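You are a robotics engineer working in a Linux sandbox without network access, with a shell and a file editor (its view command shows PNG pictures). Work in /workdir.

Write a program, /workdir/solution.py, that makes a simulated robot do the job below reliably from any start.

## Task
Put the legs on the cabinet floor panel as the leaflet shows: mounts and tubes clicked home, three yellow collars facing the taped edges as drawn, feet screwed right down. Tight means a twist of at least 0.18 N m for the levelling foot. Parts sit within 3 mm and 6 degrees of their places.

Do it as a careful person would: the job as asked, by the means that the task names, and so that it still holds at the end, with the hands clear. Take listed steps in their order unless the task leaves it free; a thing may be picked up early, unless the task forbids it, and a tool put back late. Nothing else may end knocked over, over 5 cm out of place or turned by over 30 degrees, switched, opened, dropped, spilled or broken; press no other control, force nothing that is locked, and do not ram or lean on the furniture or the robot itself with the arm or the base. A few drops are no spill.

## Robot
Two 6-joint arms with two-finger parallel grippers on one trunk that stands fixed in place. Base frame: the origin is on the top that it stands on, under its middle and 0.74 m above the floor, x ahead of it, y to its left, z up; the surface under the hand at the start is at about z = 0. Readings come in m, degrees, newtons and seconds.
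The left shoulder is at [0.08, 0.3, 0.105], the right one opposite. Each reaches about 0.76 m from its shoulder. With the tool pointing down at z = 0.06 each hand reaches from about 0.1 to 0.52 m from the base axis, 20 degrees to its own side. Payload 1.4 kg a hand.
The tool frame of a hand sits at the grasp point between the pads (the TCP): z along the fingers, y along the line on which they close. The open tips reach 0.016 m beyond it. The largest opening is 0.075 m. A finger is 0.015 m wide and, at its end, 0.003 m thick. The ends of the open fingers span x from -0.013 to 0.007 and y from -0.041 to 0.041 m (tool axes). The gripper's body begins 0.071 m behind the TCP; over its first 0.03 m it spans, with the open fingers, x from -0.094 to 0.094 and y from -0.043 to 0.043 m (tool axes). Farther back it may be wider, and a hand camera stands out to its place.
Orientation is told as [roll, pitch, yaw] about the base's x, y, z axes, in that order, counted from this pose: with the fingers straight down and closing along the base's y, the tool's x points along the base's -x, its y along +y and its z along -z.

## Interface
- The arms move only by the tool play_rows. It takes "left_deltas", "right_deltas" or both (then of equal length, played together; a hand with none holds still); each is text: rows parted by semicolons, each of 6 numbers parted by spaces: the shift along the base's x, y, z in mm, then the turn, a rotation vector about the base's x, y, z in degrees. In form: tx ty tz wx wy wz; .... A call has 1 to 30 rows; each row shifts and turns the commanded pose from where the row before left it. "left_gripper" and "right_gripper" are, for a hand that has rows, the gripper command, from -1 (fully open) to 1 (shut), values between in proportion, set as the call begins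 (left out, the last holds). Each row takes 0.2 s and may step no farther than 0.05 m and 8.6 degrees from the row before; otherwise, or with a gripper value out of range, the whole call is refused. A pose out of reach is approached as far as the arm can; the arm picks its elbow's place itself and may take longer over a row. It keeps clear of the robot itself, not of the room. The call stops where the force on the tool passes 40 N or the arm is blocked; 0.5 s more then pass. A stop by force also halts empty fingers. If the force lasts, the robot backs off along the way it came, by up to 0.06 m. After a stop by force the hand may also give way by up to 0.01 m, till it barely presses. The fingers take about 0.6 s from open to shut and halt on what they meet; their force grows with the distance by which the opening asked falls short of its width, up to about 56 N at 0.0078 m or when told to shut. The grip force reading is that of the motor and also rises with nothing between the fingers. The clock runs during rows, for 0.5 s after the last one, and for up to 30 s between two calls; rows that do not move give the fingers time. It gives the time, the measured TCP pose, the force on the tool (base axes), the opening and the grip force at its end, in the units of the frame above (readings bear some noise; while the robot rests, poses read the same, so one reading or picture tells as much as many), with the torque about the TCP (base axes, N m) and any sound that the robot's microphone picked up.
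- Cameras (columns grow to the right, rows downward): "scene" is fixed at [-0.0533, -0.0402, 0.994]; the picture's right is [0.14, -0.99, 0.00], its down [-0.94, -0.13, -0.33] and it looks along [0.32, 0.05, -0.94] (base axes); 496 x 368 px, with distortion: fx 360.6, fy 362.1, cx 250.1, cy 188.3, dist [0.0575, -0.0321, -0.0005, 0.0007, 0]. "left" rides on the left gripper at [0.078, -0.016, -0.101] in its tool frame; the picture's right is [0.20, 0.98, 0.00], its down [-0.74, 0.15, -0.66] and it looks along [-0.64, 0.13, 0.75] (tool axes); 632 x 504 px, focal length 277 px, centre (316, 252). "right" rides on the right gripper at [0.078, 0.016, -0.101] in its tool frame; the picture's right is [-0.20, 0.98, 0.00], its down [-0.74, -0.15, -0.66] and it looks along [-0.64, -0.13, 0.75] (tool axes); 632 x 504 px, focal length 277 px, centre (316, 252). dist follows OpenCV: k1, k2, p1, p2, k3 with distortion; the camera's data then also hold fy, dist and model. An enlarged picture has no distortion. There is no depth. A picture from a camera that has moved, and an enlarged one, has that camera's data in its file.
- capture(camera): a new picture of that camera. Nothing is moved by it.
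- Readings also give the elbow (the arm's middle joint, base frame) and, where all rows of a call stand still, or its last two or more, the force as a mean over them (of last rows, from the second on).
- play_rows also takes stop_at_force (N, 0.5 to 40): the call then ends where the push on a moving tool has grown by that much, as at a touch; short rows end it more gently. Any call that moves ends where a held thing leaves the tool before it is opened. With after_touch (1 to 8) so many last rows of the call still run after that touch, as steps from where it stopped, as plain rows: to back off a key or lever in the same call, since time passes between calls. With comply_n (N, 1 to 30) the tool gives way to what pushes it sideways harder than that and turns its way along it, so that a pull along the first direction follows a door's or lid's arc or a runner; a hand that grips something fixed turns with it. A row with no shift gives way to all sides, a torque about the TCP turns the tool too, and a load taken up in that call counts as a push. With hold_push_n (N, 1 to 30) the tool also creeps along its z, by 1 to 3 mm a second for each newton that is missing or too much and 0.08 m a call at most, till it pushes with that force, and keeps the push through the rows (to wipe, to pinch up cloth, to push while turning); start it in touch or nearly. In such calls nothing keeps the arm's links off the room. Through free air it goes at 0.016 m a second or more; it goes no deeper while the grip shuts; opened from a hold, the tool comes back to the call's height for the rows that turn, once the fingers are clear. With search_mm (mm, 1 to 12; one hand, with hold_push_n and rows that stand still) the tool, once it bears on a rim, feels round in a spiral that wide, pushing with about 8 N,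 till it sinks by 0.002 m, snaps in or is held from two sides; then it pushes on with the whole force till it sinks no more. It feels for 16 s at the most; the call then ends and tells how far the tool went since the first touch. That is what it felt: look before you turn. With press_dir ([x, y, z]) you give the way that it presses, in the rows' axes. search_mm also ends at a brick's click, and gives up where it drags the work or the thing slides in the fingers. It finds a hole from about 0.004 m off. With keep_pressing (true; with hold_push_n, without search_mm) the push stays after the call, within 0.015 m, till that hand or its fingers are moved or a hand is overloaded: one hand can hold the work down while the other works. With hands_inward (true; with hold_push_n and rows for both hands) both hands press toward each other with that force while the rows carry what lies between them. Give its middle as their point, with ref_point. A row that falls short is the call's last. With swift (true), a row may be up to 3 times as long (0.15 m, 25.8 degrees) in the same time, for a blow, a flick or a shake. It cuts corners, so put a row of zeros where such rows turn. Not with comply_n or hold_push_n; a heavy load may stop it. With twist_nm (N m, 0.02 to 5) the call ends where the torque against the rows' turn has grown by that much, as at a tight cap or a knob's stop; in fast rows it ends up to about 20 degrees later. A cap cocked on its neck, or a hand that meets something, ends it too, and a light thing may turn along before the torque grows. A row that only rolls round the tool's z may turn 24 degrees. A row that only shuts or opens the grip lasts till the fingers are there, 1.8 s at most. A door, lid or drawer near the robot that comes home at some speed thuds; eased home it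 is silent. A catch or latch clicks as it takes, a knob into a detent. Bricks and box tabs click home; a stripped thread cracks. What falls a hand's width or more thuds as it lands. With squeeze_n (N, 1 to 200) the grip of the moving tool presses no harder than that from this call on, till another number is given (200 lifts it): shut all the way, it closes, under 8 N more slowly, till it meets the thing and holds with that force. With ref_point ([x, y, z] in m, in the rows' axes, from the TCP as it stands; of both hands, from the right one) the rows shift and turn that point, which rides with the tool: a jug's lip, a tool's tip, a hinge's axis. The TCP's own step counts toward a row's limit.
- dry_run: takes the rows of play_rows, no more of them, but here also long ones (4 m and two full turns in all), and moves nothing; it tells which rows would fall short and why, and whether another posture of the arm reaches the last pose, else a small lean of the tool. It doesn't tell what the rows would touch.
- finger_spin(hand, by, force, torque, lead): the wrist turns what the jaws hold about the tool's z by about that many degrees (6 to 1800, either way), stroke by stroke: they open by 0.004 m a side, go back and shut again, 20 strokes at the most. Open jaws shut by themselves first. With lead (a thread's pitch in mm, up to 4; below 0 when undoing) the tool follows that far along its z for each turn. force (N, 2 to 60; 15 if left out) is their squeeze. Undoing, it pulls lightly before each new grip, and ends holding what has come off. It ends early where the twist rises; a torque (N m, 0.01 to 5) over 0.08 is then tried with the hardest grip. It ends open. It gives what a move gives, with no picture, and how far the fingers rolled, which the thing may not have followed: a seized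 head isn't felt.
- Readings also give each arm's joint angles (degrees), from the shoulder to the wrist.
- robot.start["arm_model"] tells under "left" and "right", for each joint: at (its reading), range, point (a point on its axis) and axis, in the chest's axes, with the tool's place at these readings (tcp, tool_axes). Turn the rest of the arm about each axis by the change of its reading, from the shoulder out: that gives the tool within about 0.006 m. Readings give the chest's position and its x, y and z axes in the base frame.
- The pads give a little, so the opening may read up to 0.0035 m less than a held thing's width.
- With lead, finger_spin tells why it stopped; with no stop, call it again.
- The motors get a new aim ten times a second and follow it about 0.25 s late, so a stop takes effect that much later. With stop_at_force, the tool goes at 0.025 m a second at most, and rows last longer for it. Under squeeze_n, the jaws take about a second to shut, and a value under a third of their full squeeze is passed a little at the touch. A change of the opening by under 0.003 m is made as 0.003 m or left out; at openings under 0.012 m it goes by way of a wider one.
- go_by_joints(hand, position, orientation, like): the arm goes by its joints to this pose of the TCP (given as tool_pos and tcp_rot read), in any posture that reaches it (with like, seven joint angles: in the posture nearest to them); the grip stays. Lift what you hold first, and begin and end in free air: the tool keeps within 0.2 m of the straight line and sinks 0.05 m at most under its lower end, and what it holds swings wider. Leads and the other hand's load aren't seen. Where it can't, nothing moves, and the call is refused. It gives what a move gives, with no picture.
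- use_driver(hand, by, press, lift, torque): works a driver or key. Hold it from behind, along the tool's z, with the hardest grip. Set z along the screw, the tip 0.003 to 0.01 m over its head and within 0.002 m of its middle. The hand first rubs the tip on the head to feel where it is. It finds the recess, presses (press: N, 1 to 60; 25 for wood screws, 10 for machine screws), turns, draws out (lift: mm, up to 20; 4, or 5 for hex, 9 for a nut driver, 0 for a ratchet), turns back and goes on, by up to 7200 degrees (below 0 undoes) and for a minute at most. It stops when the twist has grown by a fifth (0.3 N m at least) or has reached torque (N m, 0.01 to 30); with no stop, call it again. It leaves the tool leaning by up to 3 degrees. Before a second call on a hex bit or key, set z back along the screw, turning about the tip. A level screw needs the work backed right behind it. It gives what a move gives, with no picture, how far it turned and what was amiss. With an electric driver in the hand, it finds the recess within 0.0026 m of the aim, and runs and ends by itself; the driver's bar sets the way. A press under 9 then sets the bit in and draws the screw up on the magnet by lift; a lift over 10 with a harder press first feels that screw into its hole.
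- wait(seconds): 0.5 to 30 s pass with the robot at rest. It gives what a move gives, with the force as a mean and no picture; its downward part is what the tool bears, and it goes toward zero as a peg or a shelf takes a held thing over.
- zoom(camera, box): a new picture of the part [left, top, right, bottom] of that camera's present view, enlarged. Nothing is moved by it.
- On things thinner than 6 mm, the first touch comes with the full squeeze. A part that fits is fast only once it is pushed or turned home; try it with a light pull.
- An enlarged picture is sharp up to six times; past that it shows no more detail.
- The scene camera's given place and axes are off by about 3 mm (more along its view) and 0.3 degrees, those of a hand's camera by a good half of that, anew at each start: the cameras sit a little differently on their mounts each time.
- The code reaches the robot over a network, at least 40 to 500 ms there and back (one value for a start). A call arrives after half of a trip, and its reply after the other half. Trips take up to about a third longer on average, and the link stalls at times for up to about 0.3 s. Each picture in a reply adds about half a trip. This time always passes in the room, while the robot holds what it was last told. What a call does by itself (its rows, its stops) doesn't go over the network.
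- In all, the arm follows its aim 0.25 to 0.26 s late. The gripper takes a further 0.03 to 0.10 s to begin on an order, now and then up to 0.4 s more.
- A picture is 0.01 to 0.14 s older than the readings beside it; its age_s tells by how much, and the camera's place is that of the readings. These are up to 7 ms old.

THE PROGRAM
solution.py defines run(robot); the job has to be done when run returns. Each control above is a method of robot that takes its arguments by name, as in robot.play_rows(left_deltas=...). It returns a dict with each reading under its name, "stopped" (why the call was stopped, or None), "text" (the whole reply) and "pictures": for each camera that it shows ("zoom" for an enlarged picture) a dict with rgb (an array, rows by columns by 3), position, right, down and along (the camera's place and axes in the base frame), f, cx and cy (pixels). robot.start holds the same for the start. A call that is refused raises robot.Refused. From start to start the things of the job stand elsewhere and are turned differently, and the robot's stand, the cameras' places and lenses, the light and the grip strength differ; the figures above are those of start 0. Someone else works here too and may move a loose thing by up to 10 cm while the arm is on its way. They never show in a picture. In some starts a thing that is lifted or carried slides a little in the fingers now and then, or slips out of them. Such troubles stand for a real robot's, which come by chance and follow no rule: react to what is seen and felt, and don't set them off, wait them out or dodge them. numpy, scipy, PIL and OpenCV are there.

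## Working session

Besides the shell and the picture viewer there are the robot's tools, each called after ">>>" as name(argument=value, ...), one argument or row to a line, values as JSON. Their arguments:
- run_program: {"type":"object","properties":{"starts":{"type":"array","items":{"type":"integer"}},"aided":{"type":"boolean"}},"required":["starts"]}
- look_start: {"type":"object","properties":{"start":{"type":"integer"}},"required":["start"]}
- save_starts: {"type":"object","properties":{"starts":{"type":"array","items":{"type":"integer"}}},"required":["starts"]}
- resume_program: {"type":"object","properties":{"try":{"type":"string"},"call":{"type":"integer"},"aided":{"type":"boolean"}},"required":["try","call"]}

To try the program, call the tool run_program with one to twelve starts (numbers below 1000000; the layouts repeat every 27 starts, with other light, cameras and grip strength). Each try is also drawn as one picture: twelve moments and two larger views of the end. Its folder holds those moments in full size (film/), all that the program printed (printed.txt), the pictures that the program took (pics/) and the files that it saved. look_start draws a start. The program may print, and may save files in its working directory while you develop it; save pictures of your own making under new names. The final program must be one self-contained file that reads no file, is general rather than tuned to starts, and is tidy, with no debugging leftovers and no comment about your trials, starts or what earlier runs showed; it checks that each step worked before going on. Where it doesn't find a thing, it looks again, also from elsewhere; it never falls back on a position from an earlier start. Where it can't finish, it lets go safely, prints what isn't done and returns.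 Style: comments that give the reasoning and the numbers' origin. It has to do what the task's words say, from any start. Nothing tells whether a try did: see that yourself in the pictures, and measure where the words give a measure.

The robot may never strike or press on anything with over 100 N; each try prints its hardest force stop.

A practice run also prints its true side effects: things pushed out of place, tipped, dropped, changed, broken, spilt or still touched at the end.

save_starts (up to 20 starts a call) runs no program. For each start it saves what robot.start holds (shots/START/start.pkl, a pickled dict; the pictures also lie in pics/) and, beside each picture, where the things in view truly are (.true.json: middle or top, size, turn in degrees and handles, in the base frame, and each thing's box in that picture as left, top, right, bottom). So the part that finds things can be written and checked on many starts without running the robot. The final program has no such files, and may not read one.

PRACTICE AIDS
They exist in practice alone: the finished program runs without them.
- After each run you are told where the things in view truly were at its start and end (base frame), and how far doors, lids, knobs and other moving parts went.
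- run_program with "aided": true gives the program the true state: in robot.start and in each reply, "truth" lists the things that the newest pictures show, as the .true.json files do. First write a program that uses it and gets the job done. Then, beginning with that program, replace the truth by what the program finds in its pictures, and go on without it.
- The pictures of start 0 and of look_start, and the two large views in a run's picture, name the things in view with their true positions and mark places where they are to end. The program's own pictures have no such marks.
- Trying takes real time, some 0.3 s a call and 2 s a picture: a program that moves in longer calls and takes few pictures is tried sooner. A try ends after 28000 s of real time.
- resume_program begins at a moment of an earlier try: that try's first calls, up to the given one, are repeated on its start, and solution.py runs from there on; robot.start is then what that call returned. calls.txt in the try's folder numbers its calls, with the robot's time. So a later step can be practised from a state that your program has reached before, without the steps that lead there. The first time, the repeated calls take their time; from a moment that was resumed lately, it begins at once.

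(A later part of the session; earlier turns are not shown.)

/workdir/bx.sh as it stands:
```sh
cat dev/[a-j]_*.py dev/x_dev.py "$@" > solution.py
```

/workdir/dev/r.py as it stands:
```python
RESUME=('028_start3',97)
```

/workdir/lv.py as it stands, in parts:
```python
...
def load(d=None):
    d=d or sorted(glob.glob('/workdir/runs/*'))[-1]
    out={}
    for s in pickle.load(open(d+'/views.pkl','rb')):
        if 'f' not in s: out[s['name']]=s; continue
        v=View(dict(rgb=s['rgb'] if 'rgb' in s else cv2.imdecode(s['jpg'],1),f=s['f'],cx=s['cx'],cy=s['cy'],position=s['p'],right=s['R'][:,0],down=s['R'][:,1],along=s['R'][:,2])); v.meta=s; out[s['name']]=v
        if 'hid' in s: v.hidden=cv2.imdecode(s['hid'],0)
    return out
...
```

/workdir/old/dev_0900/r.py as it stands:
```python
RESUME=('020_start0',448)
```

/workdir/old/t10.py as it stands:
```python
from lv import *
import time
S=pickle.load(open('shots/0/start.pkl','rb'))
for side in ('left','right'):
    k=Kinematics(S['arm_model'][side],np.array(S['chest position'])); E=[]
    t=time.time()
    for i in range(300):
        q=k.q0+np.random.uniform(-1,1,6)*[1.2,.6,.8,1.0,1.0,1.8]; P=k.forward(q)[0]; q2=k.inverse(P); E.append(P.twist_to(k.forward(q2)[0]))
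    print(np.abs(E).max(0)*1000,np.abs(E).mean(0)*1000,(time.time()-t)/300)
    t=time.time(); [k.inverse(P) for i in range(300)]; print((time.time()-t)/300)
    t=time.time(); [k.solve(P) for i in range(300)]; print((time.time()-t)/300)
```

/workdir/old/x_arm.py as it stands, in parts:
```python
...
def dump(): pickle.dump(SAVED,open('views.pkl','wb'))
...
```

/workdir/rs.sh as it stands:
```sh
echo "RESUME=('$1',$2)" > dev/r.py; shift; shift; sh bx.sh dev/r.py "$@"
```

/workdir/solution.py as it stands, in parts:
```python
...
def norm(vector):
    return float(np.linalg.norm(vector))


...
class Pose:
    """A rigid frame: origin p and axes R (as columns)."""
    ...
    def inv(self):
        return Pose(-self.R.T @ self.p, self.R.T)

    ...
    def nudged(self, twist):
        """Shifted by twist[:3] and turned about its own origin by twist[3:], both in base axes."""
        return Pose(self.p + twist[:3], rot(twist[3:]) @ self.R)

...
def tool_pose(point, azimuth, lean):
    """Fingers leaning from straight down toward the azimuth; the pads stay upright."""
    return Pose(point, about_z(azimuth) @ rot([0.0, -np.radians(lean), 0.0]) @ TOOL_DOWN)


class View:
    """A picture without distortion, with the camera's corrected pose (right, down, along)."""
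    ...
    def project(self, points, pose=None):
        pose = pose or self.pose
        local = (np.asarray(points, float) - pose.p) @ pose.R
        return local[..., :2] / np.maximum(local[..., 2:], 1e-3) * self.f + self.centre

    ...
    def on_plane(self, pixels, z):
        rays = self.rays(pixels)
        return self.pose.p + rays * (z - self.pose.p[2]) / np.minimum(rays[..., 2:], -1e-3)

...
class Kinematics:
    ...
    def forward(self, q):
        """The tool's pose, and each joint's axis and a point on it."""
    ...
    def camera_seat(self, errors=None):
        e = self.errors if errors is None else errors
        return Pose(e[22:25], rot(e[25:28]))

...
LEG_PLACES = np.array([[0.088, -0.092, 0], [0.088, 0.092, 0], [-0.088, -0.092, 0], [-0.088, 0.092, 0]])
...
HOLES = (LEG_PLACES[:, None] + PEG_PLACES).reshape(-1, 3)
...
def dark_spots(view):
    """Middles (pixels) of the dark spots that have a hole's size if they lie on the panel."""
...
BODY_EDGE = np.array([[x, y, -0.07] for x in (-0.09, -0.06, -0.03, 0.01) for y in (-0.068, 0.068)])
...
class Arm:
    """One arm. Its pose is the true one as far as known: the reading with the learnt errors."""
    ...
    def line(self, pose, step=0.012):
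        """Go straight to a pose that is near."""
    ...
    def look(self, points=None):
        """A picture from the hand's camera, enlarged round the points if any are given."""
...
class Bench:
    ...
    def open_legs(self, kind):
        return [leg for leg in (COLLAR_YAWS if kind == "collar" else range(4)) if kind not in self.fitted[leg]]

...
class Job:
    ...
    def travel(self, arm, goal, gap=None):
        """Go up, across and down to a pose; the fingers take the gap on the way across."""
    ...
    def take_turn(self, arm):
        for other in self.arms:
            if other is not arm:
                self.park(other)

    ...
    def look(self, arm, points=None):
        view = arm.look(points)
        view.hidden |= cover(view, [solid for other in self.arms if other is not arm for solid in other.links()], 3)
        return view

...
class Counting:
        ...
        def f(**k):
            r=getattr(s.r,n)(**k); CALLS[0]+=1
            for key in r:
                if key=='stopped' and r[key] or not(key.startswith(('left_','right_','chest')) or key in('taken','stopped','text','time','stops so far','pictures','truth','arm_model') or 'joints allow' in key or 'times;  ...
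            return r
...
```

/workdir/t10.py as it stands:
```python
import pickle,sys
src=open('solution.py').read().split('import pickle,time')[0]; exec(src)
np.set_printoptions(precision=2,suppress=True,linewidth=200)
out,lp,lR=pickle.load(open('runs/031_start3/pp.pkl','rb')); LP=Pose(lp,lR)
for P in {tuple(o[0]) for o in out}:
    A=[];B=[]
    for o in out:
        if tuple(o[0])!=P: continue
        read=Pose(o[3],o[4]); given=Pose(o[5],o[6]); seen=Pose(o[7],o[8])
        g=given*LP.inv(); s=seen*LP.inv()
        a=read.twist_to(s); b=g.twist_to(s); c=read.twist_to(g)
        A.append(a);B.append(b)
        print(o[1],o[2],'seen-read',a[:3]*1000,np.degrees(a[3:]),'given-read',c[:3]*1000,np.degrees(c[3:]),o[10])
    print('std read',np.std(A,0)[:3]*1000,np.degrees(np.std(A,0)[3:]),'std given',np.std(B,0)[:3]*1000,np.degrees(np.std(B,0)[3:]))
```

>>> resume_program(
  try="028_start3",
  call=97,
)

```text
start 3: the program ran to its end; ended at 185 s after 81 calls; force stops 0; side effects: none; picture: runs/031_start3/film.png
truly, at the start (base frame, m): cabinet floor panel middle [0.35, 0.036, 0.009], turned -88.0 degrees; plinth collar middle [0.412, 0.243, 0.012], turned -76.0 degrees; plinth collar middle [0.437, 0.351, 0.012], turned -120.0 degrees; plinth collar middle [0.492, 0.231, 0.012], turned 3.0 degrees; leg mount middle [0.123, 0.195, 0.018], turned -97.0 degrees; leg tube middle [0.383, -0.159, 0.052], turned -81.0 degrees; levelling foot middle [0.122, -0.12, 0.021], turned -70.0 degrees; leg mount middle [0.21, 0.281, 0.018], turned -106.0 degrees; leg tube middle [0.393, -0.256, 0.052], turned -94.0 degrees; levelling foot middle [0.206, -0.229, 0.021], turned -105.0 degrees; leg mount middle [0.311, 0.243, 0.018], turned -82.0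 degrees; leg tube middle [0.469, -0.145, 0.052], turned -106.0 degrees; levelling foot middle [0.306, -0.164, 0.021], turned -90.0 degrees; leg mount middle [0.319, 0.326, 0.018], turned -83.0 degrees; leg tube middle [0.497, -0.229, 0.052], turned -75.0 degrees; levelling foot middle [0.305, -0.257, 0.021], turned -87.0 degrees
truly, at the end (base frame, m): cabinet floor panel middle [0.35, 0.036, 0.009], turned -88.0 degrees; plinth collar middle [0.412, 0.243, 0.012], turned -76.0 degrees; plinth collar middle [0.437, 0.351, 0.012], turned -120.0 degrees; plinth collar middle [0.492, 0.231, 0.012], turned 3.0 degrees; leg mount middle [0.123, 0.195, 0.018], turned -97.0 degrees; leg tube middle [0.383, -0.159, 0.052], turned -81.0 degrees; levelling foot middle [0.122, -0.12, 0.021], turned -70.0 degrees; leg tube middle [0.393, -0.256, 0.052], turned -94.0 degrees; levelling foot middle [0.206, -0.229, 0.021], turned -105.0 degrees; leg mount middle [0.436, 0.131, 0.027], turned -89.0 degrees; leg tube middle [0.469, -0.145, 0.052], turned -106.0 degrees; levelling foot middle [0.306, -0.164, 0.021], turned -90.0 degrees; leg mount middle [0.319, 0.326, 0.018], turned -83.0 degrees; leg tube middle [0.497, -0.229, 0.052], turned -75.0 degrees; levelling foot middle [0.305, -0.257, 0.021], turned -87.0 degrees; rail end stop middle [0.235, -0.324, 0.019], turned -90.0 degrees
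```

```bash
cd /workdir; sed -i 's/030_start3/031_start3/' t10.py; python3 t10.py
```

```text
3 0 seen-read [ -7.14 -10.2    3.65] [-1.81 -1.98 -0.81] given-read [-0.65  1.02 -0.47] [ 0.01 -0.04 -0.01] [ 1.    1.   -1.    1.    0.33  1.  ]
3 1 seen-read [-7.06 -9.95  3.32] [-1.95 -1.99 -0.86] given-read [-0.65  1.02 -0.47] [ 0.01 -0.04 -0.01] [ 1.    1.   -1.    1.    0.33  1.  ]
4 0 seen-read [ -7.32 -10.43   3.5 ] [-1.95 -1.88 -0.7 ] given-read [-0.89  0.58 -0.34] [-0.01 -0.09  0.06] [ 1.    0.33 -1.    1.    1.    1.  ]
4 1 seen-read [ -7.17 -10.27   3.23] [-2.03 -1.86 -0.76] given-read [-0.9   0.56 -0.24] [-0.02 -0.09  0.06] [ 1.    0.33 -1.    1.    1.    1.  ]
std read [0.09 0.17 0.16] [0.08 0.06 0.06] std given [0.08 0.14 0.23] [0.07 0.08 0.03]
```

```bash
cd /workdir; cat > t11.py <<'E'
import pickle,sys,glob,json
src=open('solution.py').read().split('import pickle,time')[0]; exec(src)
np.set_printoptions(precision=2,suppress=True,linewidth=200)
for run_ in ('029_start3','030_start3','031_start3'):
  fs=sorted(glob.glob(f'runs/{run_}/pics/*_left.png'))
  def V(f):
    d=json.load(open(f[:-3]+'json')); d['rgb']=cv2.imread(f)[...,::-1]; return View(d),d['age_s']
  for a,b in zip(fs,fs[1:]):
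    if int(b.split('/')[-1][:3])-int(a.split('/')[-1][:3])!=1: continue
    (A,aa),(B,ab)=V(a),V(b); d=1000*(B.given.p-A.given.p)
    ga,gb=[cv2.cvtColor(v.rgb,cv2.COLOR_RGB2GRAY) for v in (A,B)]
    mask=np.zeros_like(ga); mask[:250]=255
    p=cv2.goodFeaturesToTrack(ga,80,.05,10,mask=mask); q,st,_=cv2.calcOpticalFlowPyrLK(ga,gb,p,None)
    p=p[:,0];q=q[:,0]; pred=B.project(A.on_plane(p,.018))-p
    if norm(d)>.15 or norm(np.median(q-p,0))>.1: print(a[-12:],aa,ab,d,'pred',np.median(pred,0),'flow',np.median(q-p,0))
E
python3 t11.py
```

```text
204_left.png 0.044 0.043 [-0.5 -0.7  0.4] pred [ 1.5  -0.52] flow [ 0.01 -0.  ]
205_left.png 0.043 0.043 [0.2 0.2 0. ] pred [-0.62  0.01] flow [0.01 0.  ]
234_left.png 0.054 0.054 [0.  0.4 0. ] pred [-1.02 -0.01] flow [ 0.01 -0.  ]
246_left.png 0.053 0.053 [-0.1  0.   0. ] pred [0.06 0.16] flow [-0.02  0.15]
250_left.png 0.045 0.044 [-0.3 -0.2  0.1] pred [0.53 0.11] flow [0.   0.01]
251_left.png 0.044 0.044 [ 0.3  0.4 -0.1] pred [-0.87 -0.1 ] flow [ 0.02 -0.01]
276_left.png 0.03 0.029 [0. 0. 0.] pred [-0.02  0.02] flow [ 0.07 -0.1 ]
277_left.png 0.029 0.039 [0. 0. 0.] pred [-0.    0.03] flow [-0.14  0.32]
217_left.png 0.039 0.049 [-0.2 -0.3  0. ] pred [0.72 0.16] flow [0. 0.]
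229_left.png 0.052 0.029 [0. 0. 0.] pred [0.04 0.06] flow [ 0.11 -0.01]
232_left.png 0.037 0.046 [ 0.6  0.8 -0.1] pred [-2.06 -0.28] flow [0.01 0.  ]
245_left.png 0.052 0.025 [ 0.1  0.1 -0.1] pred [-0.2   0.09] flow [-0.01  0.01]
279_left.png 0.026 0.035 [-0.1 -0.1 -0.1] pred [0.1  0.28] flow [ 0.01 -0.  ]
183_left.png 0.031 0.041 [-0.4 -0.2  0.2] pred [0.29 0.2 ] flow [-0.02  0.05]
196_left.png 0.051 0.028 [ 0.  -0.1  0. ] pred [0.13 0.01] flow [-0.09 -0.04]
```

```bash
cd /workdir; cat > dev/e8.py <<'E'
def resumed(job):
    L,R=job.arms; link=job.link; rng=np.random.default_rng(1); out=[]
    panel=job.bench.panel; leg=job.bench.open_legs('mount')[-1]; c=panel(LEG_PLACES[leg])
    for arm,az in ((L,-40),(R,50)):
        job.take_turn(arm)
        P=tool_pose(c+[0,0,.11],az,20)
        job.travel(arm,P)
        for i in range(25):
            arm.line(P.nudged(np.r_[rng.normal(0,.002,3),rng.normal(0,.005,3)]))
            v=arm.look(); s=dark_spots(v)
            out.append((arm.side,s,v.f,v.centre,arm.read.p,arm.read.R,v.given.p,v.given.R,arm.fix.p,arm.fix.R,arm.lens_place.p,arm.lens_place.R,arm.kin.camera_seat().p,arm.kin.camera_seat().R,arm.direction.copy(),arm.q.copy(),arm.force))
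    pickle.dump((out,panel(HOLES[4*leg:4*leg+4])),open('pp.pkl','wb'))
E
sh rs.sh 028_start3 97 dev/e8.py
cat > t10.py <<'E'
import pickle,sys
src=open('solution.py').read().split('import pickle,time')[0]; exec(src)
np.set_printoptions(precision=2,suppress=True,linewidth=200)
out,H=pickle.load(open('runs/032_start3/pp.pkl','rb'))
for side in ('left','right'):
    A=[];B=[];C=[];D=[]
    for o in out:
        if o[0]!=side: continue
        s,f,c=o[1:4]; read,given,fix,LP,seat=[Pose(o[i],o[i+1]) for i in (4,6,8,10,12)]
        def where(P):
            r=np.c_[(s-c)/f,np.ones(len(s))]@P.R.T; g=P.p+r*(.018-P.p[2])/r[:,2:]
            d=np.linalg.norm(g[:,None]-H,axis=2); k=d.argmin(0); ok=d.min(0)<.006
            return 1000*(g[k]-H)[ok].mean(0)[:2]
        A.append(where(fix*read*LP*seat)); B.append(where(fix*given*seat)); C.append(1000*(read.inv()*given*LP.inv()).p)
        print(A[-1],B[-1],C[-1],o[14],o[16])
    print(side,'std read',np.std(A,0),'std given',np.std(B,0))
E
```

```text
(no output)
```

>>> resume_program(
  try="028_start3",
  call=97,
)

```text
start 3: the program ran to its end; ended at 216 s after 110 calls; force stops 0; side effects: none; picture: runs/032_start3/film.png
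truly, at the start (base frame, m): cabinet floor panel middle [0.35, 0.036, 0.009], turned -88.0 degrees; plinth collar middle [0.412, 0.243, 0.012], turned -76.0 degrees; plinth collar middle [0.437, 0.351, 0.012], turned -120.0 degrees; plinth collar middle [0.492, 0.231, 0.012], turned 3.0 degrees; leg mount middle [0.123, 0.195, 0.018], turned -97.0 degrees; leg tube middle [0.383, -0.159, 0.052], turned -81.0 degrees; levelling foot middle [0.122, -0.12, 0.021], turned -70.0 degrees; leg mount middle [0.21, 0.281, 0.018], turned -106.0 degrees; leg tube middle [0.393, -0.256, 0.052], turned -94.0 degrees; levelling foot middle [0.206, -0.229, 0.021], turned -105.0 degrees; leg mount middle [0.311, 0.243, 0.018], turned -82.0 degrees; leg tube middle [0.469, -0.145, 0.052], turned -106.0 degrees; levelling foot middle [0.306, -0.164, 0.021], turned -90.0 degrees; leg mount middle [0.319, 0.326, 0.018], turned -83.0 degrees; leg tube middle [0.497, -0.229, 0.052], turned -75.0 degrees; levelling foot middle [0.305, -0.257, 0.021], turned -87.0 degrees
truly, at the end (base frame, m): cabinet floor panel middle [0.35, 0.036, 0.009], turned -88.0 degrees; plinth collar middle [0.412, 0.243, 0.012], turned -76.0 degrees; plinth collar middle [0.437, 0.351, 0.012], turned -120.0 degrees; plinth collar middle [0.492, 0.231, 0.012], turned 3.0 degrees; leg mount middle [0.123, 0.195, 0.018], turned -97.0 degrees; leg tube middle [0.383, -0.159, 0.052], turned -81.0 degrees; levelling foot middle [0.122, -0.12, 0.021], turned -70.0 degrees; leg mount middle [0.21, 0.281, 0.018], turned -106.0 degrees; leg tube middle [0.393, -0.256, 0.052], turned -94.0 degrees; levelling foot middle [0.206, -0.229, 0.021], turned -105.0 degrees; leg mount middle [0.436, 0.131, 0.027], turned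 -89.0 degrees; leg tube middle [0.469, -0.145, 0.052], turned -106.0 degrees; levelling foot middle [0.306, -0.164, 0.021], turned -90.0 degrees; leg mount middle [0.319, 0.326, 0.018], turned -83.0 degrees; leg tube middle [0.497, -0.229, 0.052], turned -75.0 degrees; levelling foot middle [0.305, -0.257, 0.021], turned -87.0 degrees
```

```bash
cd /workdir; python3 t10.py
```

```text
[ 0.34 -2.46] [ 0.11 -1.91] [ 0.62  0.12 -0.23] [-1.   -1.    0.33 -1.   -1.   -1.  ] [-2.2  1.2 -3.2]
[ 0.84 -2.43] [ 0.12 -1.55] [0.95 0.26 0.32] [-1. -1.  1. -1. -1. -1.] [ 0.5 -1.   0.6]
[ 0.71 -2.22] [ 0.25 -1.48] [ 0.89  0.28 -0.07] [ 1.    0.33  1.   -0.33 -0.33  1.  ] [ 1.2  0.6 -0.3]
[ 0.89 -2.66] [ 0.34 -1.57] [1.   0.53 0.04] [ 1.    1.    1.   -0.33 -0.33  1.  ] [ 0.6  0.5 -0.7]
[ 0.94 -2.54] [ 0.35 -1.78] [ 0.99  0.25 -0.05] [ 1.    0.33  1.   -1.    0.33  1.  ] [ 0.5 -0.2  0.7]
[ 1.45 -2.09] [ 0.76 -1.43] [1.01 0.12 0.05] [-1.    1.   -1.   -0.33  1.   -1.  ] [ 2.3 -3.3  1.7]
[ 0.89 -2.22] [ 0.33 -1.37] [1.03 0.23 0.13] [-1. -1.  1. -1. -1. -1.] [ 0.1 -1.5  0.5]
[ 0.85 -2.34] [ 0.13 -1.69] [ 0.89 -0.01 -0.05] [-1. -1.  1. -1. -1. -1.] [ 0.7 -0.8  1.4]
[ 0.88 -2.42] [ 0.37 -1.73] [ 0.85  0.21 -0.04] [-1. -1.  1. -1. -1. -1.] [ 0.7 -1.9  1.2]
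[ 0.69 -2.58] [ 0.33 -1.68] [ 0.94  0.38 -0.05] [ 0.33 -1.    1.   -0.33 -1.   -1.  ] [-1.5  0.  -0.3]
[ 0.91 -2.43] [ 0.53 -1.52] [ 0.89  0.39 -0.12] [ 1.   -1.    1.   -1.   -1.    0.33] [-0.9 -1.   0.2]
[ 0.84 -2.26] [ 0.18 -1.6 ] [0.96 0.17 0.06] [ 1.   -1.    1.   -1.    0.33  1.  ] [ 0.5 -0.5  0.6]
[ 0.82 -2.81] [-0.16 -1.72] [1.24 0.13 0.14] [ 1. -1. -1.  1.  1.  1.] [ 0.6  0.9 -0.9]
[ 0.67 -2.15] [ 0.1  -1.67] [ 0.81 -0.03  0.16] [ 1. -1. -1.  1.  1.  1.] [ 1.  -0.2  0.8]
[ 0.7  -2.18] [ 0.33 -1.41] [ 0.84  0.33 -0.18] [-1.   -0.33  1.   -1.   -1.   -0.33] [-1.   0.   0.5]
[ 0.81 -2.46] [ 0.29 -1.48] [1.03 0.32 0.  ] [-1.    1.    1.   -0.33 -1.   -1.  ] [-0.5  0.1  0.1]
[ 0.99 -2.71] [ 0.19 -1.9 ] [1.09 0.   0.03] [-0.33  1.    1.   -1.   -0.33 -0.33] [ 0.5 -0.6  1. ]
[ 0.42 -2.74] [-0.07 -2.25] [ 0.64 -0.06  0.05] [-0.33 -1.    1.   -0.33 -1.   -0.33] [ 1.8 -0.1  0.8]
[ 0.53 -2.68] [ 0.07 -2.03] [0.79 0.08 0.16] [ 0.33  1.   -1.   -0.33  1.    1.  ] [-0.2  1.  -1.7]
[ 0.89 -2.56] [ 0.21 -1.57] [1.03 0.27 0.03] [ 1.   -1.   -0.33 -1.    1.    1.  ] [ 2.3 -1.2  0.4]
[ 0.86 -2.11] [ 0.42 -1.29] [ 0.93  0.33 -0.01] [-0.33  1.    0.33 -1.   -1.   -1.  ] [-0.6 -0.8 -0.3]
[ 1.24 -2.09] [ 0.64 -1.25] [0.87 0.15 0.16] [ 1. -1.  1. -1. -1. -1.] [ 0.6 -0.8  1.2]
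[ 0.77 -2.47] [ 0.1  -1.57] [ 1.    0.11 -0.12] [-1. -1.  1.  1. -1. -1.] [1.  0.2 0.3]
[ 0.37 -2.54] [-0.04 -1.8 ] [0.82 0.22 0.24] [ 1.  1. -1.  1.  1.  1.] [-0.7  0.1 -1.2]
[ 0.85 -2.14] [ 0.13 -1.55] [ 0.94 -0.08  0.02] [-0.33  1.   -1.    1.    0.33 -1.  ] [ 0.6 -0.3  0.5]
left std read [0.24 0.22] std given [0.21 0.23]
[ 0.65 -2.37] [-0.   -1.06] [-0.53  1.39 -0.43] [-0.33 -1.    1.   -1.    1.   -1.  ] [1.1 3.6 1.2]
[ 0.5  -2.08] [ 0.11 -1.04] [-0.6   1.08 -0.09] [ 1. -1.  1. -1.  1.  1.] [1.2 1.4 0.6]
[ 1.1 -2.8] [ 0.55 -1.66] [-0.49  1.21 -0.5 ] [ 1. -1. -1.  1. -1.  1.] [ 0.3 -0.9 -0.2]
[ 1.36 -2.79] [ 0.38 -1.23] [-0.5   1.84 -0.54] [ 1.   -1.    1.   -0.33 -1.    1.  ] [-1.7 -5.3 -2.6]
[ 0.56 -2.46] [ 0.07 -1.34] [-0.52  1.23 -0.46] [ 1.  1. -1.  1. -1.  1.] [-0.3 -2.1 -1. ]
[ 1.4  -2.26] [ 0.93 -1.15] [-0.49  1.24 -0.52] [-1.   -1.    1.   -1.   -1.    0.33] [3.1 8.5 2.9]
[ 1.03 -2.24] [ 0.36 -1.52] [-0.22  1.01 -0.59] [-1.   -1.    0.33  0.33  1.    0.33] [ 0.1  2.6 -0.2]
[ 0.69 -2.54] [ 0.26 -1.44] [-0.48  1.05 -0.56] [-1. -1. -1.  1.  1. -1.] [-0.5 -0.8 -0.8]
[ 0.32 -1.97] [ 0.12 -0.61] [-0.84  1.08 -0.46] [ 0.33 -1.    0.33 -1.    1.   -1.  ] [ 0.1  0.2 -0.2]
[ 0.83 -2.34] [ 0.42 -1.21] [-0.49  1.21 -0.67] [ 1.   -1.    1.   -1.    0.33  1.  ] [ 0.9  0.8 -0.9]
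[ 0.42 -2.7 ] [-0.18 -1.61] [-0.49  1.21 -0.72] [ 1.  1. -1.  1.  1.  1.] [-0.8 -2.5 -1.5]
[ 0.61 -2.41] [-0.05 -1.17] [-0.48  1.38 -0.55] [ 1.    1.   -1.    1.    1.    0.33] [ 0.4  0.  -0.7]
[ 0.69 -2.51] [ 0.03 -1.21] [-0.54  1.43 -0.52] [ 1.    1.   -1.    1.    1.   -0.33] [-0.4 -1.5  0. ]
[ 0.59 -2.32] [-0.28 -1.24] [-0.33  1.46 -0.4 ] [ 1.    1.   -1.   -0.33  1.    1.  ] [-0.3 -0.5 -0.1]
[ 0.85 -2.31] [ 0.36 -1.3 ] [-0.45  1.07 -0.28] [ 0.33  0.33 -0.33 -0.33  1.    1.  ] [2.  5.9 3.2]
[ 0.47 -2.58] [ 0.03 -1.55] [-0.53  1.1  -0.51] [-1.    1.   -1.    1.    0.33  0.33] [-1.  -2.5 -0.8]
[ 0.16 -2.07] [-0.08 -0.7 ] [-0.73  1.2  -0.62] [-1.   -1.    1.   -1.   -1.    0.33] [1.5 2.5 1.1]
[ 1.06 -2.63] [ 0.31 -1.41] [-0.49  1.52 -0.36] [-1.   -0.33 -1.    1.   -0.33 -1.  ] [-0.7 -1.  -0.6]
[ 1.43 -2.2 ] [ 1.35 -1.27] [-0.7   0.72 -0.46] [-0.33 -1.    1.   -1.    0.33  0.33] [3.6 9.2 3.3]
[ 0.91 -2.49] [ 0.41 -1.3 ] [-0.53  1.29 -0.64] [-1.   -1.    1.    1.   -1.   -0.33] [-1.3 -1.6 -1.2]
[ 1.16 -1.98] [ 0.25 -0.8 ] [-0.27  1.51 -0.65] [ 1.   -1.    1.   -1.   -0.33  1.  ] [4.  6.4 2.5]
[ 0.33 -2.67] [-0.14 -1.39] [-0.63  1.33 -0.71] [ 1.    1.   -1.    1.   -0.33 -0.33] [ 0.  -1.9 -1.3]
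[ 0.53 -2.67] [-0.13 -1.48] [-0.53  1.25 -0.18] [ 1.  1. -1.  1. -1.  1.] [-1.5 -3.  -1.4]
[ 0.82 -2.38] [ 0.64 -0.89] [-0.92  1.22 -0.55] [ 1.   -0.33  1.   -1.   -1.    0.33] [0.8 1.7 1.2]
[ 0.38 -2.72] [ 0.05 -1.27] [-0.69  1.26 -0.64] [-0.33 -1.   -1.    0.33 -1.    0.33] [-0.1 -3.1 -2.8]
right std read [0.35 0.24] std given [0.36 0.26]
```

```bash
cd /workdir; cat > t12.py <<'E'
import pickle,sys,collections
src=open('solution.py').read().split('import pickle,time')[0]; exec(src)
np.set_printoptions(precision=3,suppress=True,linewidth=200)
D=pickle.load(open('runs/029_start3/dry.pkl','rb'))
st=pickle.load(open('shots/3/start.pkl','rb'))
class Lk: pass
L,R=[Arm(None,s,st) for s in ('left','right')]
print(len(D),collections.Counter((d[0],re.search(r'\(row \d+: ([^;]*)',d[4]).group(1) if 'short' in d[4] else 'ok') for d in D))
print(L.kin.forward(D[0][3][0])[2], L.kin.base, R.lens_place.p)
S=[]
for tag,side,qs,both,t in D:
    m=re.search(r'\(row (\d+): ([^;]*); short by ([\d.]+) m and ([\d.]+)',t)
    if m:
        k=int(m.group(1)); S.append((qs[k],m.group(2),qs[k-1],float(m.group(3))))
    else: S.append((qs[-1],'ok',qs[-1],0))
pickle.dump((S,D[0][3]),open('/tmp/S.pkl','wb'))
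for why in set(s[1] for s in S):
    print(why)
    for s in [s for s in S if s[1]==why][:12]:
        P=R.kin.forward(s[0])[0]; print('  ',P.p,'cam',P(R.lens_place.p),'body',P([-.04,0,-.085]),'wrist',R.kin.forward(s[0])[2][4],s[3])
E
python3 t12.py
```

```text
396 Counter({('pole', 'ok'): 141, ('other', 'ok'): 137, ('pole', "the arm would meet the robot's body"): 51, ('other', "the arm would meet the robot's body"): 35, ('other', 'the arm would meet the other arm'): 32})
[[0.06  0.3   0.064]
 [0.08  0.303 0.105]
 [0.018 0.294 0.362]
 [0.245 0.324 0.466]
 [0.305 0.332 0.409]
 [0.279 0.33  0.363]] [0.06  0.3   0.064] [ 0.079  0.016 -0.1  ]
the arm would meet the robot's body
   [0.086 0.17  0.065] cam [0.025 0.059 0.087] body [0.077 0.145 0.155] wrist [0.057 0.129 0.244] 0.018
   [0.074 0.154 0.093] cam [0.042 0.03  0.099] body [0.069 0.117 0.179] wrist [0.062 0.085 0.265] 0.007
   [0.107 0.194 0.065] cam [0.073 0.072 0.089] body [0.104 0.169 0.156] wrist [0.099 0.149 0.246] 0.018
   [0.08  0.167 0.048] cam [0.156 0.066 0.068] body [0.099 0.147 0.138] wrist [0.142 0.144 0.219] 0.004
   [0.096 0.177 0.06 ] cam [0.198 0.098 0.066] body [0.129 0.158 0.146] wrist [0.189 0.164 0.214] 0.006
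   [0.056 0.163 0.075] cam [0.146 0.137 0.163] body [0.029 0.166 0.165] wrist [0.034 0.205 0.247] 0.003
   [0.125 0.167 0.049] cam [0.003 0.127 0.06 ] body [0.094 0.152 0.137] wrist [0.041 0.164 0.21 ] 0.006
   [0.113 0.045 0.181] cam [-0.006  0.012  0.216] body [0.096 0.042 0.273] wrist [0.054 0.066 0.351] 0.006
   [0.108 0.234 0.075] cam [0.15  0.12  0.116] body [0.114 0.223 0.168] wrist [0.138 0.221 0.257] 0.005
   [0.095 0.061 0.138] cam [ 0.001 -0.025  0.15 ] body [0.073 0.035 0.226] wrist [0.035 0.024 0.308] 0.004
   [0.104 0.062 0.183] cam [-0.003  0.003  0.222] body [0.092 0.056 0.276] wrist [0.057 0.07  0.36 ] 0.004
   [0.115 0.176 0.064] cam [0.068 0.058 0.081] body [0.108 0.147 0.153] wrist [0.096 0.124 0.241] 0.009
the arm would meet the other arm
   [0.069 0.229 0.154] cam [0.016 0.112 0.163] body [0.058 0.195 0.241] wrist [0.04  0.167 0.327] 0.007
   [0.146 0.26  0.158] cam [0.08  0.15  0.172] body [0.133 0.23  0.246] wrist [0.113 0.208 0.333] 0.004
   [0.063 0.164 0.05 ] cam [0.092 0.066 0.128] body [0.055 0.181 0.142] wrist [0.062 0.206 0.23 ] 0.007
   [0.092 0.236 0.164] cam [0.06  0.112 0.169] body [0.087 0.198 0.25 ] wrist [0.08  0.165 0.336] 0.007
   [0.084 0.192 0.15 ] cam [0.026 0.09  0.203] body [0.083 0.189 0.244] wrist [0.071 0.193 0.335] 0.009
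   [0.132 0.234 0.11 ] cam [0.062 0.139 0.161] body [0.129 0.23  0.204] wrist [0.116 0.234 0.295] 0.009
   [0.127 0.163 0.035] cam [0.217 0.111 0.11 ] body [0.113 0.169 0.128] wrist [0.135 0.201 0.209] 0.007
   [0.106 0.219 0.092] cam [0.051 0.103 0.098] body [0.094 0.183 0.178] wrist [0.077 0.153 0.264] 0.009
   [0.134 0.232 0.11 ] cam [0.093 0.112 0.132] body [0.129 0.206 0.2  ] wrist [0.122 0.185 0.29 ] 0.008
   [0.127 0.239 0.117] cam [0.129 0.11  0.123] body [0.132 0.201 0.203] wrist [0.145 0.17  0.289] 0.007
   [0.173 0.201 0.044] cam [0.166 0.099 0.121] body [0.172 0.219 0.136] wrist [0.181 0.239 0.225] 0.007
   [0.132 0.219 0.079] cam [0.113 0.101 0.124] body [0.132 0.21  0.172] wrist [0.136 0.206 0.264] 0.009
ok
   [0.054 0.151 0.11 ] cam [0.099 0.038 0.152] body [0.06  0.141 0.203] wrist [0.081 0.141 0.293] 0
   [0.158 0.219 0.075] cam [0.125 0.096 0.091] body [0.154 0.189 0.164] wrist [0.152 0.163 0.252] 0
   [0.19  0.191 0.075] cam [0.191 0.086 0.149] body [0.188 0.206 0.168] wrist [0.201 0.224 0.257] 0
   [0.143 0.144 0.075] cam [0.245 0.071 0.102] body [0.164 0.133 0.166] wrist [0.219 0.147 0.236] 0
   [0.151 0.164 0.035] cam [0.255 0.136 0.105] body [0.14  0.165 0.128] wrist [0.169 0.201 0.205] 0
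   [0.125 0.202 0.15 ] cam [0.151 0.077 0.154] body [0.138 0.165 0.235] wrist [0.164 0.136 0.319] 0
   [0.168 0.201 0.15 ] cam [0.238 0.099 0.185] body [0.179 0.188 0.242] wrist [0.22  0.191 0.324] 0
   [0.06  0.189 0.15 ] cam [0.004 0.073 0.157] body [0.048 0.154 0.236] wrist [0.027 0.126 0.322] 0
   [0.069 0.179 0.035] cam [0.078 0.062 0.087] body [0.07  0.175 0.129] wrist [0.078 0.177 0.221] 0
   [0.171 0.225 0.075] cam [0.109 0.116 0.099] body [0.162 0.202 0.165] wrist [0.148 0.185 0.255] 0
   [0.166 0.182 0.075] cam [0.058 0.116 0.094] body [0.144 0.164 0.164] wrist [0.106 0.164 0.248] 0
   [0.159 0.145 0.075] cam [0.259 0.091 0.135] body [0.156 0.146 0.169] wrist [0.194 0.174 0.246] 0
```

```bash
cd /workdir; cat > t12.py <<'E'
import pickle,sys,collections
src=open('solution.py').read().split('import pickle,time')[0]; exec(src)
np.set_printoptions(precision=3,suppress=True,linewidth=200)
D=pickle.load(open('runs/029_start3/dry.pkl','rb'))
st=pickle.load(open('shots/3/start.pkl','rb'))
L,R=[Arm(None,s,st) for s in ('left','right')]
at=L.kin.forward(D[0][3][0])[2]
pos=[];neg=[]
for tag,side,qs,both,t in D:
    m=re.search(r'\(row (\d+): ([^;]*); short by ([\d.]+) m and ([\d.]+)',t)
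    k=int(m.group(1)) if m else 25
    neg+=qs[max(k-4,1):k-(1 if m else 0)]
    if m: pos.append((qs[k],m.group(2),float(m.group(3))))
def seg(P,a,b):
    u=b-a; t=np.clip((P-a)@u/(u@u),0,1); return np.linalg.norm(P-a-t[...,None]*u,axis=-1)
def feats(q):
    T,_,j=R.kin.forward(q); pts={'edge':T(BODY_EDGE),'lens':T(R.lens_place.p)[None],'tip':T([[0,.04,0],[0,-.04,0]]),'wrist':np.linspace(j[3],T([0,0,-.11]),6)}
    obs={'pole':(np.array([0,0,0.]),np.array([0,0,1.])),'stand':(at[0]*[1,1,0],at[0]*[1,1,0]+[0,0,.12]),'upper':(at[1],at[2])}
    return {(a,b):seg(pts[a],*obs[b]).min() for a in pts for b in obs}
N=[feats(q) for q in neg]; P=[feats(p[0]) for p in pos]
low={k:np.sort([n[k] for n in N])[[0,2,10]] for k in N[0]}
for k in low: print(k,low[k],'explains',sum(p[k]<low[k][0]+.005 for p in P))
for p,f in zip(pos,P):
    k=min(f,key=lambda k:f[k]-low[k][0])
    if f[k]-low[k][0]>.004: print(p[1][19:],p[2],k,round(f[k]-low[k][0],3),{a[0]+b[0]:round(float(v),3) for (a,b),v in f.items() if v<.12})
E
python3 t12.py
```

```text
('edge', 'pole') [0.003 0.007 0.009] explains 1
('edge', 'stand') [0.057 0.064 0.071] explains 6
('edge', 'upper') [0.04  0.043 0.051] explains 16
('lens', 'pole') [0.003 0.013 0.022] explains 4
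('lens', 'stand') [0.099 0.112 0.132] explains 0
('lens', 'upper') [0.104 0.114 0.135] explains 0
('tip', 'pole') [0.026 0.032 0.045] explains 2
('tip', 'stand') [0.071 0.077 0.083] explains 15
('tip', 'upper') [0.054 0.063 0.072] explains 6
('wrist', 'pole') [0.037 0.042 0.051] explains 3
('wrist', 'stand') [0.138 0.142 0.154] explains 2
('wrist', 'upper') [0.129 0.134 0.142] explains 6
the robot's body 0.018 ('wrist', 'pole') 0.041 {'es': 0.107, 'eu': 0.09, 'lp': 0.064, 'ts': 0.116, 'wp': 0.077}
the robot's body 0.007 ('wrist', 'pole') 0.025 {'ep': 0.104, 'lp': 0.051, 'wp': 0.061}
the robot's body 0.018 ('tip', 'stand') 0.03 {'es': 0.094, 'eu': 0.076, 'lp': 0.102, 'ts': 0.101, 'tu': 0.111, 'wp': 0.117}
the robot's body 0.004 ('edge', 'stand') 0.043 {'ep': 0.106, 'es': 0.099, 'eu': 0.087, 'ts': 0.116}
the robot's body 0.006 ('tip', 'stand') 0.034 {'es': 0.105, 'eu': 0.087, 'ts': 0.105, 'tu': 0.108}
the robot's body 0.006 ('edge', 'stand') 0.026 {'es': 0.083, 'eu': 0.078, 'ts': 0.108, 'tu': 0.117, 'wp': 0.109}
the robot's body 0.006 ('lens', 'pole') 0.01 {'ep': 0.098, 'lp': 0.013, 'wp': 0.056}
the robot's body 0.005 ('wrist', 'upper') 0.01 {'es': 0.095, 'eu': 0.071, 'ts': 0.086, 'tu': 0.086}
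the robot's body 0.004 ('wrist', 'pole') 0.007 {'ep': 0.062, 'lp': 0.025, 'tp': 0.109, 'wp': 0.044}
the robot's body 0.009 ('tip', 'stand') 0.044 {'es': 0.107, 'eu': 0.091, 'lp': 0.089, 'ts': 0.115, 'wp': 0.1}
the robot's body 0.005 ('edge', 'upper') 0.014 {'ep': 0.116, 'es': 0.083, 'eu': 0.054, 'ts': 0.1, 'tu': 0.103}
the robot's body 0.009 ('edge', 'stand') 0.027 {'ep': 0.11, 'es': 0.084, 'eu': 0.079, 'ts': 0.109, 'tu': 0.119}
the robot's body 0.009 ('edge', 'upper') 0.005 {'es': 0.062, 'eu': 0.045, 'ts': 0.085, 'tu': 0.096}
the robot's body 0.01 ('edge', 'stand') 0.044 {'es': 0.101, 'eu': 0.09, 'lp': 0.083, 'wp': 0.114}
the robot's body 0.011 ('tip', 'stand') 0.051 {'es': 0.111, 'eu': 0.096, 'lp': 0.098, 'wp': 0.116}
the robot's body 0.018 ('wrist', 'pole') 0.036 {'es': 0.105, 'eu': 0.088, 'lp': 0.067, 'ts': 0.112, 'wp': 0.073}
the robot's body 0.004 ('edge', 'upper') 0.019 {'es': 0.077, 'eu': 0.06, 'lp': 0.118, 'ts': 0.115}
the robot's body 0.011 ('wrist', 'pole') 0.012 {'ep': 0.064, 'lp': 0.025, 'tp': 0.11, 'wp': 0.049}
the other arm 0.004 ('edge', 'upper') 0.013 {'es': 0.09, 'eu': 0.054, 'ts': 0.093, 'tu': 0.089}
the robot's body 0.01 ('lens', 'pole') 0.011 {'ep': 0.1, 'lp': 0.014, 'wp': 0.063}
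the robot's body 0.006 ('tip', 'stand') 0.006 {'es': 0.097, 'eu': 0.069, 'ts': 0.076, 'tu': 0.076}
the robot's body 0.007 ('tip', 'stand') 0.029 {'es': 0.092, 'eu': 0.071, 'lp': 0.108, 'ts': 0.099, 'tu': 0.104, 'wp': 0.111}
the robot's body 0.004 ('lens', 'pole') 0.043 {'lp': 0.046, 'wp': 0.091}
the robot's body 0.015 ('lens', 'pole') 0.017 {'ep': 0.11, 'lp': 0.02, 'tp': 0.119, 'wp': 0.092}
the other arm 0.007 ('edge', 'stand') 0.02 {'es': 0.077, 'eu': 0.061, 'ts': 0.114, 'tu': 0.116}
the robot's body 0.01 ('tip', 'stand') 0.044 {'eu': 0.107, 'ts': 0.115}
the robot's body 0.005 ('lens', 'pole') 0.016 {'ep': 0.096, 'lp': 0.019, 'wp': 0.07}
the other arm 0.005 ('wrist', 'upper') 0.008 {'es': 0.103, 'eu': 0.073, 'ts': 0.092, 'tu': 0.086}
the other arm 0.006 ('edge', 'stand') 0.011 {'ep': 0.118, 'es': 0.068, 'eu': 0.058}
the other arm 0.004 ('edge', 'upper') 0.012 {'eu': 0.052, 'ts': 0.094, 'tu': 0.084}
the robot's body 0.005 ('tip', 'stand') 0.026 {'es': 0.098, 'eu': 0.084, 'ts': 0.097, 'tu': 0.107}
the other arm 0.007 ('wrist', 'upper') 0.017 {'es': 0.08, 'eu': 0.091, 'lp': 0.074}
the robot's body 0.008 ('edge', 'stand') 0.019 {'ep': 0.102, 'es': 0.076, 'eu': 0.066, 'ts': 0.115}
the robot's body 0.009 ('wrist', 'pole') 0.005 {'ep': 0.071, 'lp': 0.017, 'tp': 0.114, 'wp': 0.041}
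the robot's body 0.01 ('lens', 'pole') 0.032 {'ep': 0.099, 'es': 0.118, 'lp': 0.034, 'wp': 0.098}
the robot's body 0.01 ('tip', 'stand') 0.042 {'ep': 0.115, 'es': 0.105, 'eu': 0.095, 'lp': 0.094, 'ts': 0.112, 'wp': 0.096}
the robot's body 0.01 ('wrist', 'pole') 0.008 {'ep': 0.057, 'lp': 0.039, 'tp': 0.062, 'wp': 0.045}
the robot's body 0.008 ('lens', 'pole') 0.048 {'lp': 0.051, 'wp': 0.109}
the robot's body 0.005 ('lens', 'pole') 0.006 {'ep': 0.08, 'lp': 0.008, 'tp': 0.08, 'wp': 0.073}
the robot's body 0.01 ('lens', 'pole') 0.019 {'ep': 0.074, 'lp': 0.022, 'tp': 0.075, 'wp': 0.057}
the robot's body 0.004 ('edge', 'pole') 0.023 {'ep': 0.026, 'tp': 0.057, 'wp': 0.097}
the robot's body 0.009 ('edge', 'pole') 0.024 {'ep': 0.027, 'wp': 0.099}
the robot's body 0.004 ('wrist', 'pole') 0.006 {'ep': 0.061, 'tp': 0.088, 'wp': 0.043}
the robot's body 0.011 ('lens', 'pole') 0.03 {'ep': 0.107, 'eu': 0.101, 'lp': 0.033, 'wp': 0.091}
the robot's body 0.004 ('lens', 'pole') 0.018 {'ep': 0.068, 'lp': 0.021, 'tp': 0.067, 'wp': 0.08}
the robot's body 0.01 ('edge', 'pole') 0.022 {'ep': 0.026, 'tp': 0.07, 'wp': 0.064}
the robot's body 0.005 ('wrist', 'pole') 0.037 {'ep': 0.065, 'tp': 0.113, 'wp': 0.073}
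the robot's body 0.008 ('edge', 'pole') 0.018 {'ep': 0.021, 'lp': 0.082, 'tp': 0.055, 'wp': 0.081}
the robot's body 0.011 ('lens', 'pole') 0.019 {'ep': 0.076, 'lp': 0.021, 'tp': 0.072, 'wp': 0.092}
the robot's body 0.006 ('lens', 'pole') 0.014 {'ep': 0.101, 'lp': 0.017, 'wp': 0.089}
the robot's body 0.01 ('edge', 'pole') 0.006 {'ep': 0.009, 'tp': 0.054, 'wp': 0.082}
the robot's body 0.01 ('lens', 'pole') 0.014 {'ep': 0.09, 'lp': 0.016, 'tp': 0.102, 'wp': 0.061}
the robot's body 0.008 ('edge', 'pole') 0.029 {'ep': 0.033, 'wp': 0.091}
the robot's body 0.01 ('edge', 'pole') 0.018 {'ep': 0.022, 'lp': 0.086, 'tp': 0.05, 'wp': 0.087}
the robot's body 0.005 ('lens', 'pole') 0.024 {'ep': 0.065, 'lp': 0.026, 'tp': 0.089, 'wp': 0.062}
the robot's body 0.01 ('edge', 'pole') 0.018 {'ep': 0.021, 'tp': 0.056, 'wp': 0.085}
the robot's body 0.008 ('lens', 'pole') 0.031 {'ep': 0.084, 'lp': 0.033, 'wp': 0.088}
the robot's body 0.004 ('tip', 'pole') 0.032 {'ep': 0.044, 'lp': 0.055, 'tp': 0.057, 'wp': 0.086}
the robot's body 0.01 ('edge', 'pole') 0.009 {'ep': 0.013, 'tp': 0.072, 'wp': 0.086}
the robot's body 0.008 ('tip', 'pole') 0.012 {'ep': 0.016, 'lp': 0.077, 'tp': 0.038, 'wp': 0.08}
the robot's body 0.004 ('wrist', 'pole') 0.024 {'ep': 0.095, 'lp': 0.035, 'wp': 0.061}
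the robot's body 0.005 ('edge', 'pole') 0.024 {'ep': 0.027, 'tp': 0.054, 'wp': 0.096}
the robot's body 0.004 ('edge', 'pole') 0.007 {'ep': 0.01, 'tp': 0.06, 'wp': 0.064}
the robot's body 0.008 ('edge', 'pole') 0.031 {'ep': 0.034, 'wp': 0.09}
the robot's body 0.01 ('lens', 'pole') 0.025 {'ep': 0.117, 'lp': 0.028, 'wp': 0.083}
the robot's body 0.009 ('lens', 'pole') 0.024 {'ep': 0.074, 'lp': 0.027, 'tp': 0.096, 'wp': 0.081}
the robot's body 0.01 ('edge', 'pole') 0.014 {'ep': 0.017, 'tp': 0.082, 'wp': 0.064}
the robot's body 0.003 ('lens', 'pole') 0.029 {'ep': 0.061, 'lp': 0.032, 'tp': 0.073, 'wp': 0.076}
the robot's body 0.01 ('lens', 'pole') 0.018 {'ep': 0.106, 'lp': 0.02, 'wp': 0.074}
the robot's body 0.007 ('edge', 'pole') 0.02 {'ep': 0.023, 'tp': 0.115, 'wp': 0.105}
the robot's body 0.007 ('wrist', 'pole') 0.014 {'ep': 0.02, 'lp': 0.074, 'tp': 0.04, 'wp': 0.05}
the robot's body 0.012 ('wrist', 'pole') 0.026 {'ep': 0.065, 'tp': 0.11, 'wp': 0.063}
the robot's body 0.01 ('edge', 'pole') 0.021 {'ep': 0.024, 'tp': 0.082, 'wp': 0.065}
the robot's body 0.007 ('tip', 'pole') 0.033 {'ep': 0.05, 'tp': 0.059, 'wp': 0.087}
the robot's body 0.008 ('edge', 'pole') 0.019 {'ep': 0.022, 'tp': 0.051, 'wp': 0.12}
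the robot's body 0.009 ('edge', 'pole') 0.009 {'ep': 0.012, 'tp': 0.034, 'wp': 0.104}
the robot's body 0.01 ('lens', 'pole') 0.015 {'ep': 0.109, 'lp': 0.018, 'wp': 0.078}
the robot's body 0.01 ('edge', 'pole') 0.006 {'ep': 0.01, 'tp': 0.055, 'wp': 0.113}
the robot's body 0.005 ('edge', 'pole') 0.009 {'ep': 0.012, 'lp': 0.103, 'tp': 0.041, 'wp': 0.075}
the robot's body 0.004 ('wrist', 'pole') 0.008 {'ep': 0.029, 'tp': 0.075, 'wp': 0.044}
```

```bash
cd /workdir; cat >> t12.py <<'E'
print('=====')
import matplotlib; matplotlib.use('Agg'); import matplotlib.pyplot as plt
fig,ax=plt.subplots(2,3,figsize=(18,12))
def pts(q):
    T,_,j=R.kin.forward(q); return T(R.lens_place.p),T([-.04,0,-.085]),j[3]
for i in range(3):
    a=np.array([pts(q)[i] for q in neg]); 
    ax[0,i].plot(a[:,1],a[:,0],'.',c='g',ms=2); ax[1,i].plot(np.hypot(a[:,0],a[:,1]),a[:,2],'.',c='g',ms=2)
    for why,c in (('body','r'),('other','b')):
        b=np.array([pts(p[0])[i] for p in pos if why in p[1]]); ax[0,i].plot(b[:,1],b[:,0],'x',c=c); ax[1,i].plot(np.hypot(b[:,0],b[:,1]),b[:,2],'x',c=c)
    ax[0,i].set_aspect(1)
plt.tight_layout(); plt.savefig('v/a.png',dpi=70)
E
python3 t12.py | tail -1
```

```text
=====Traceback (most recent call last):
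  File "/workdir/t12.py", line 27, in <module>
    import matplotlib; matplotlib.use('Agg'); import matplotlib.pyplot as plt
    ^^^^^^^^^^^^^^^^^
ModuleNotFoundError: No module named 'matplotlib'
```

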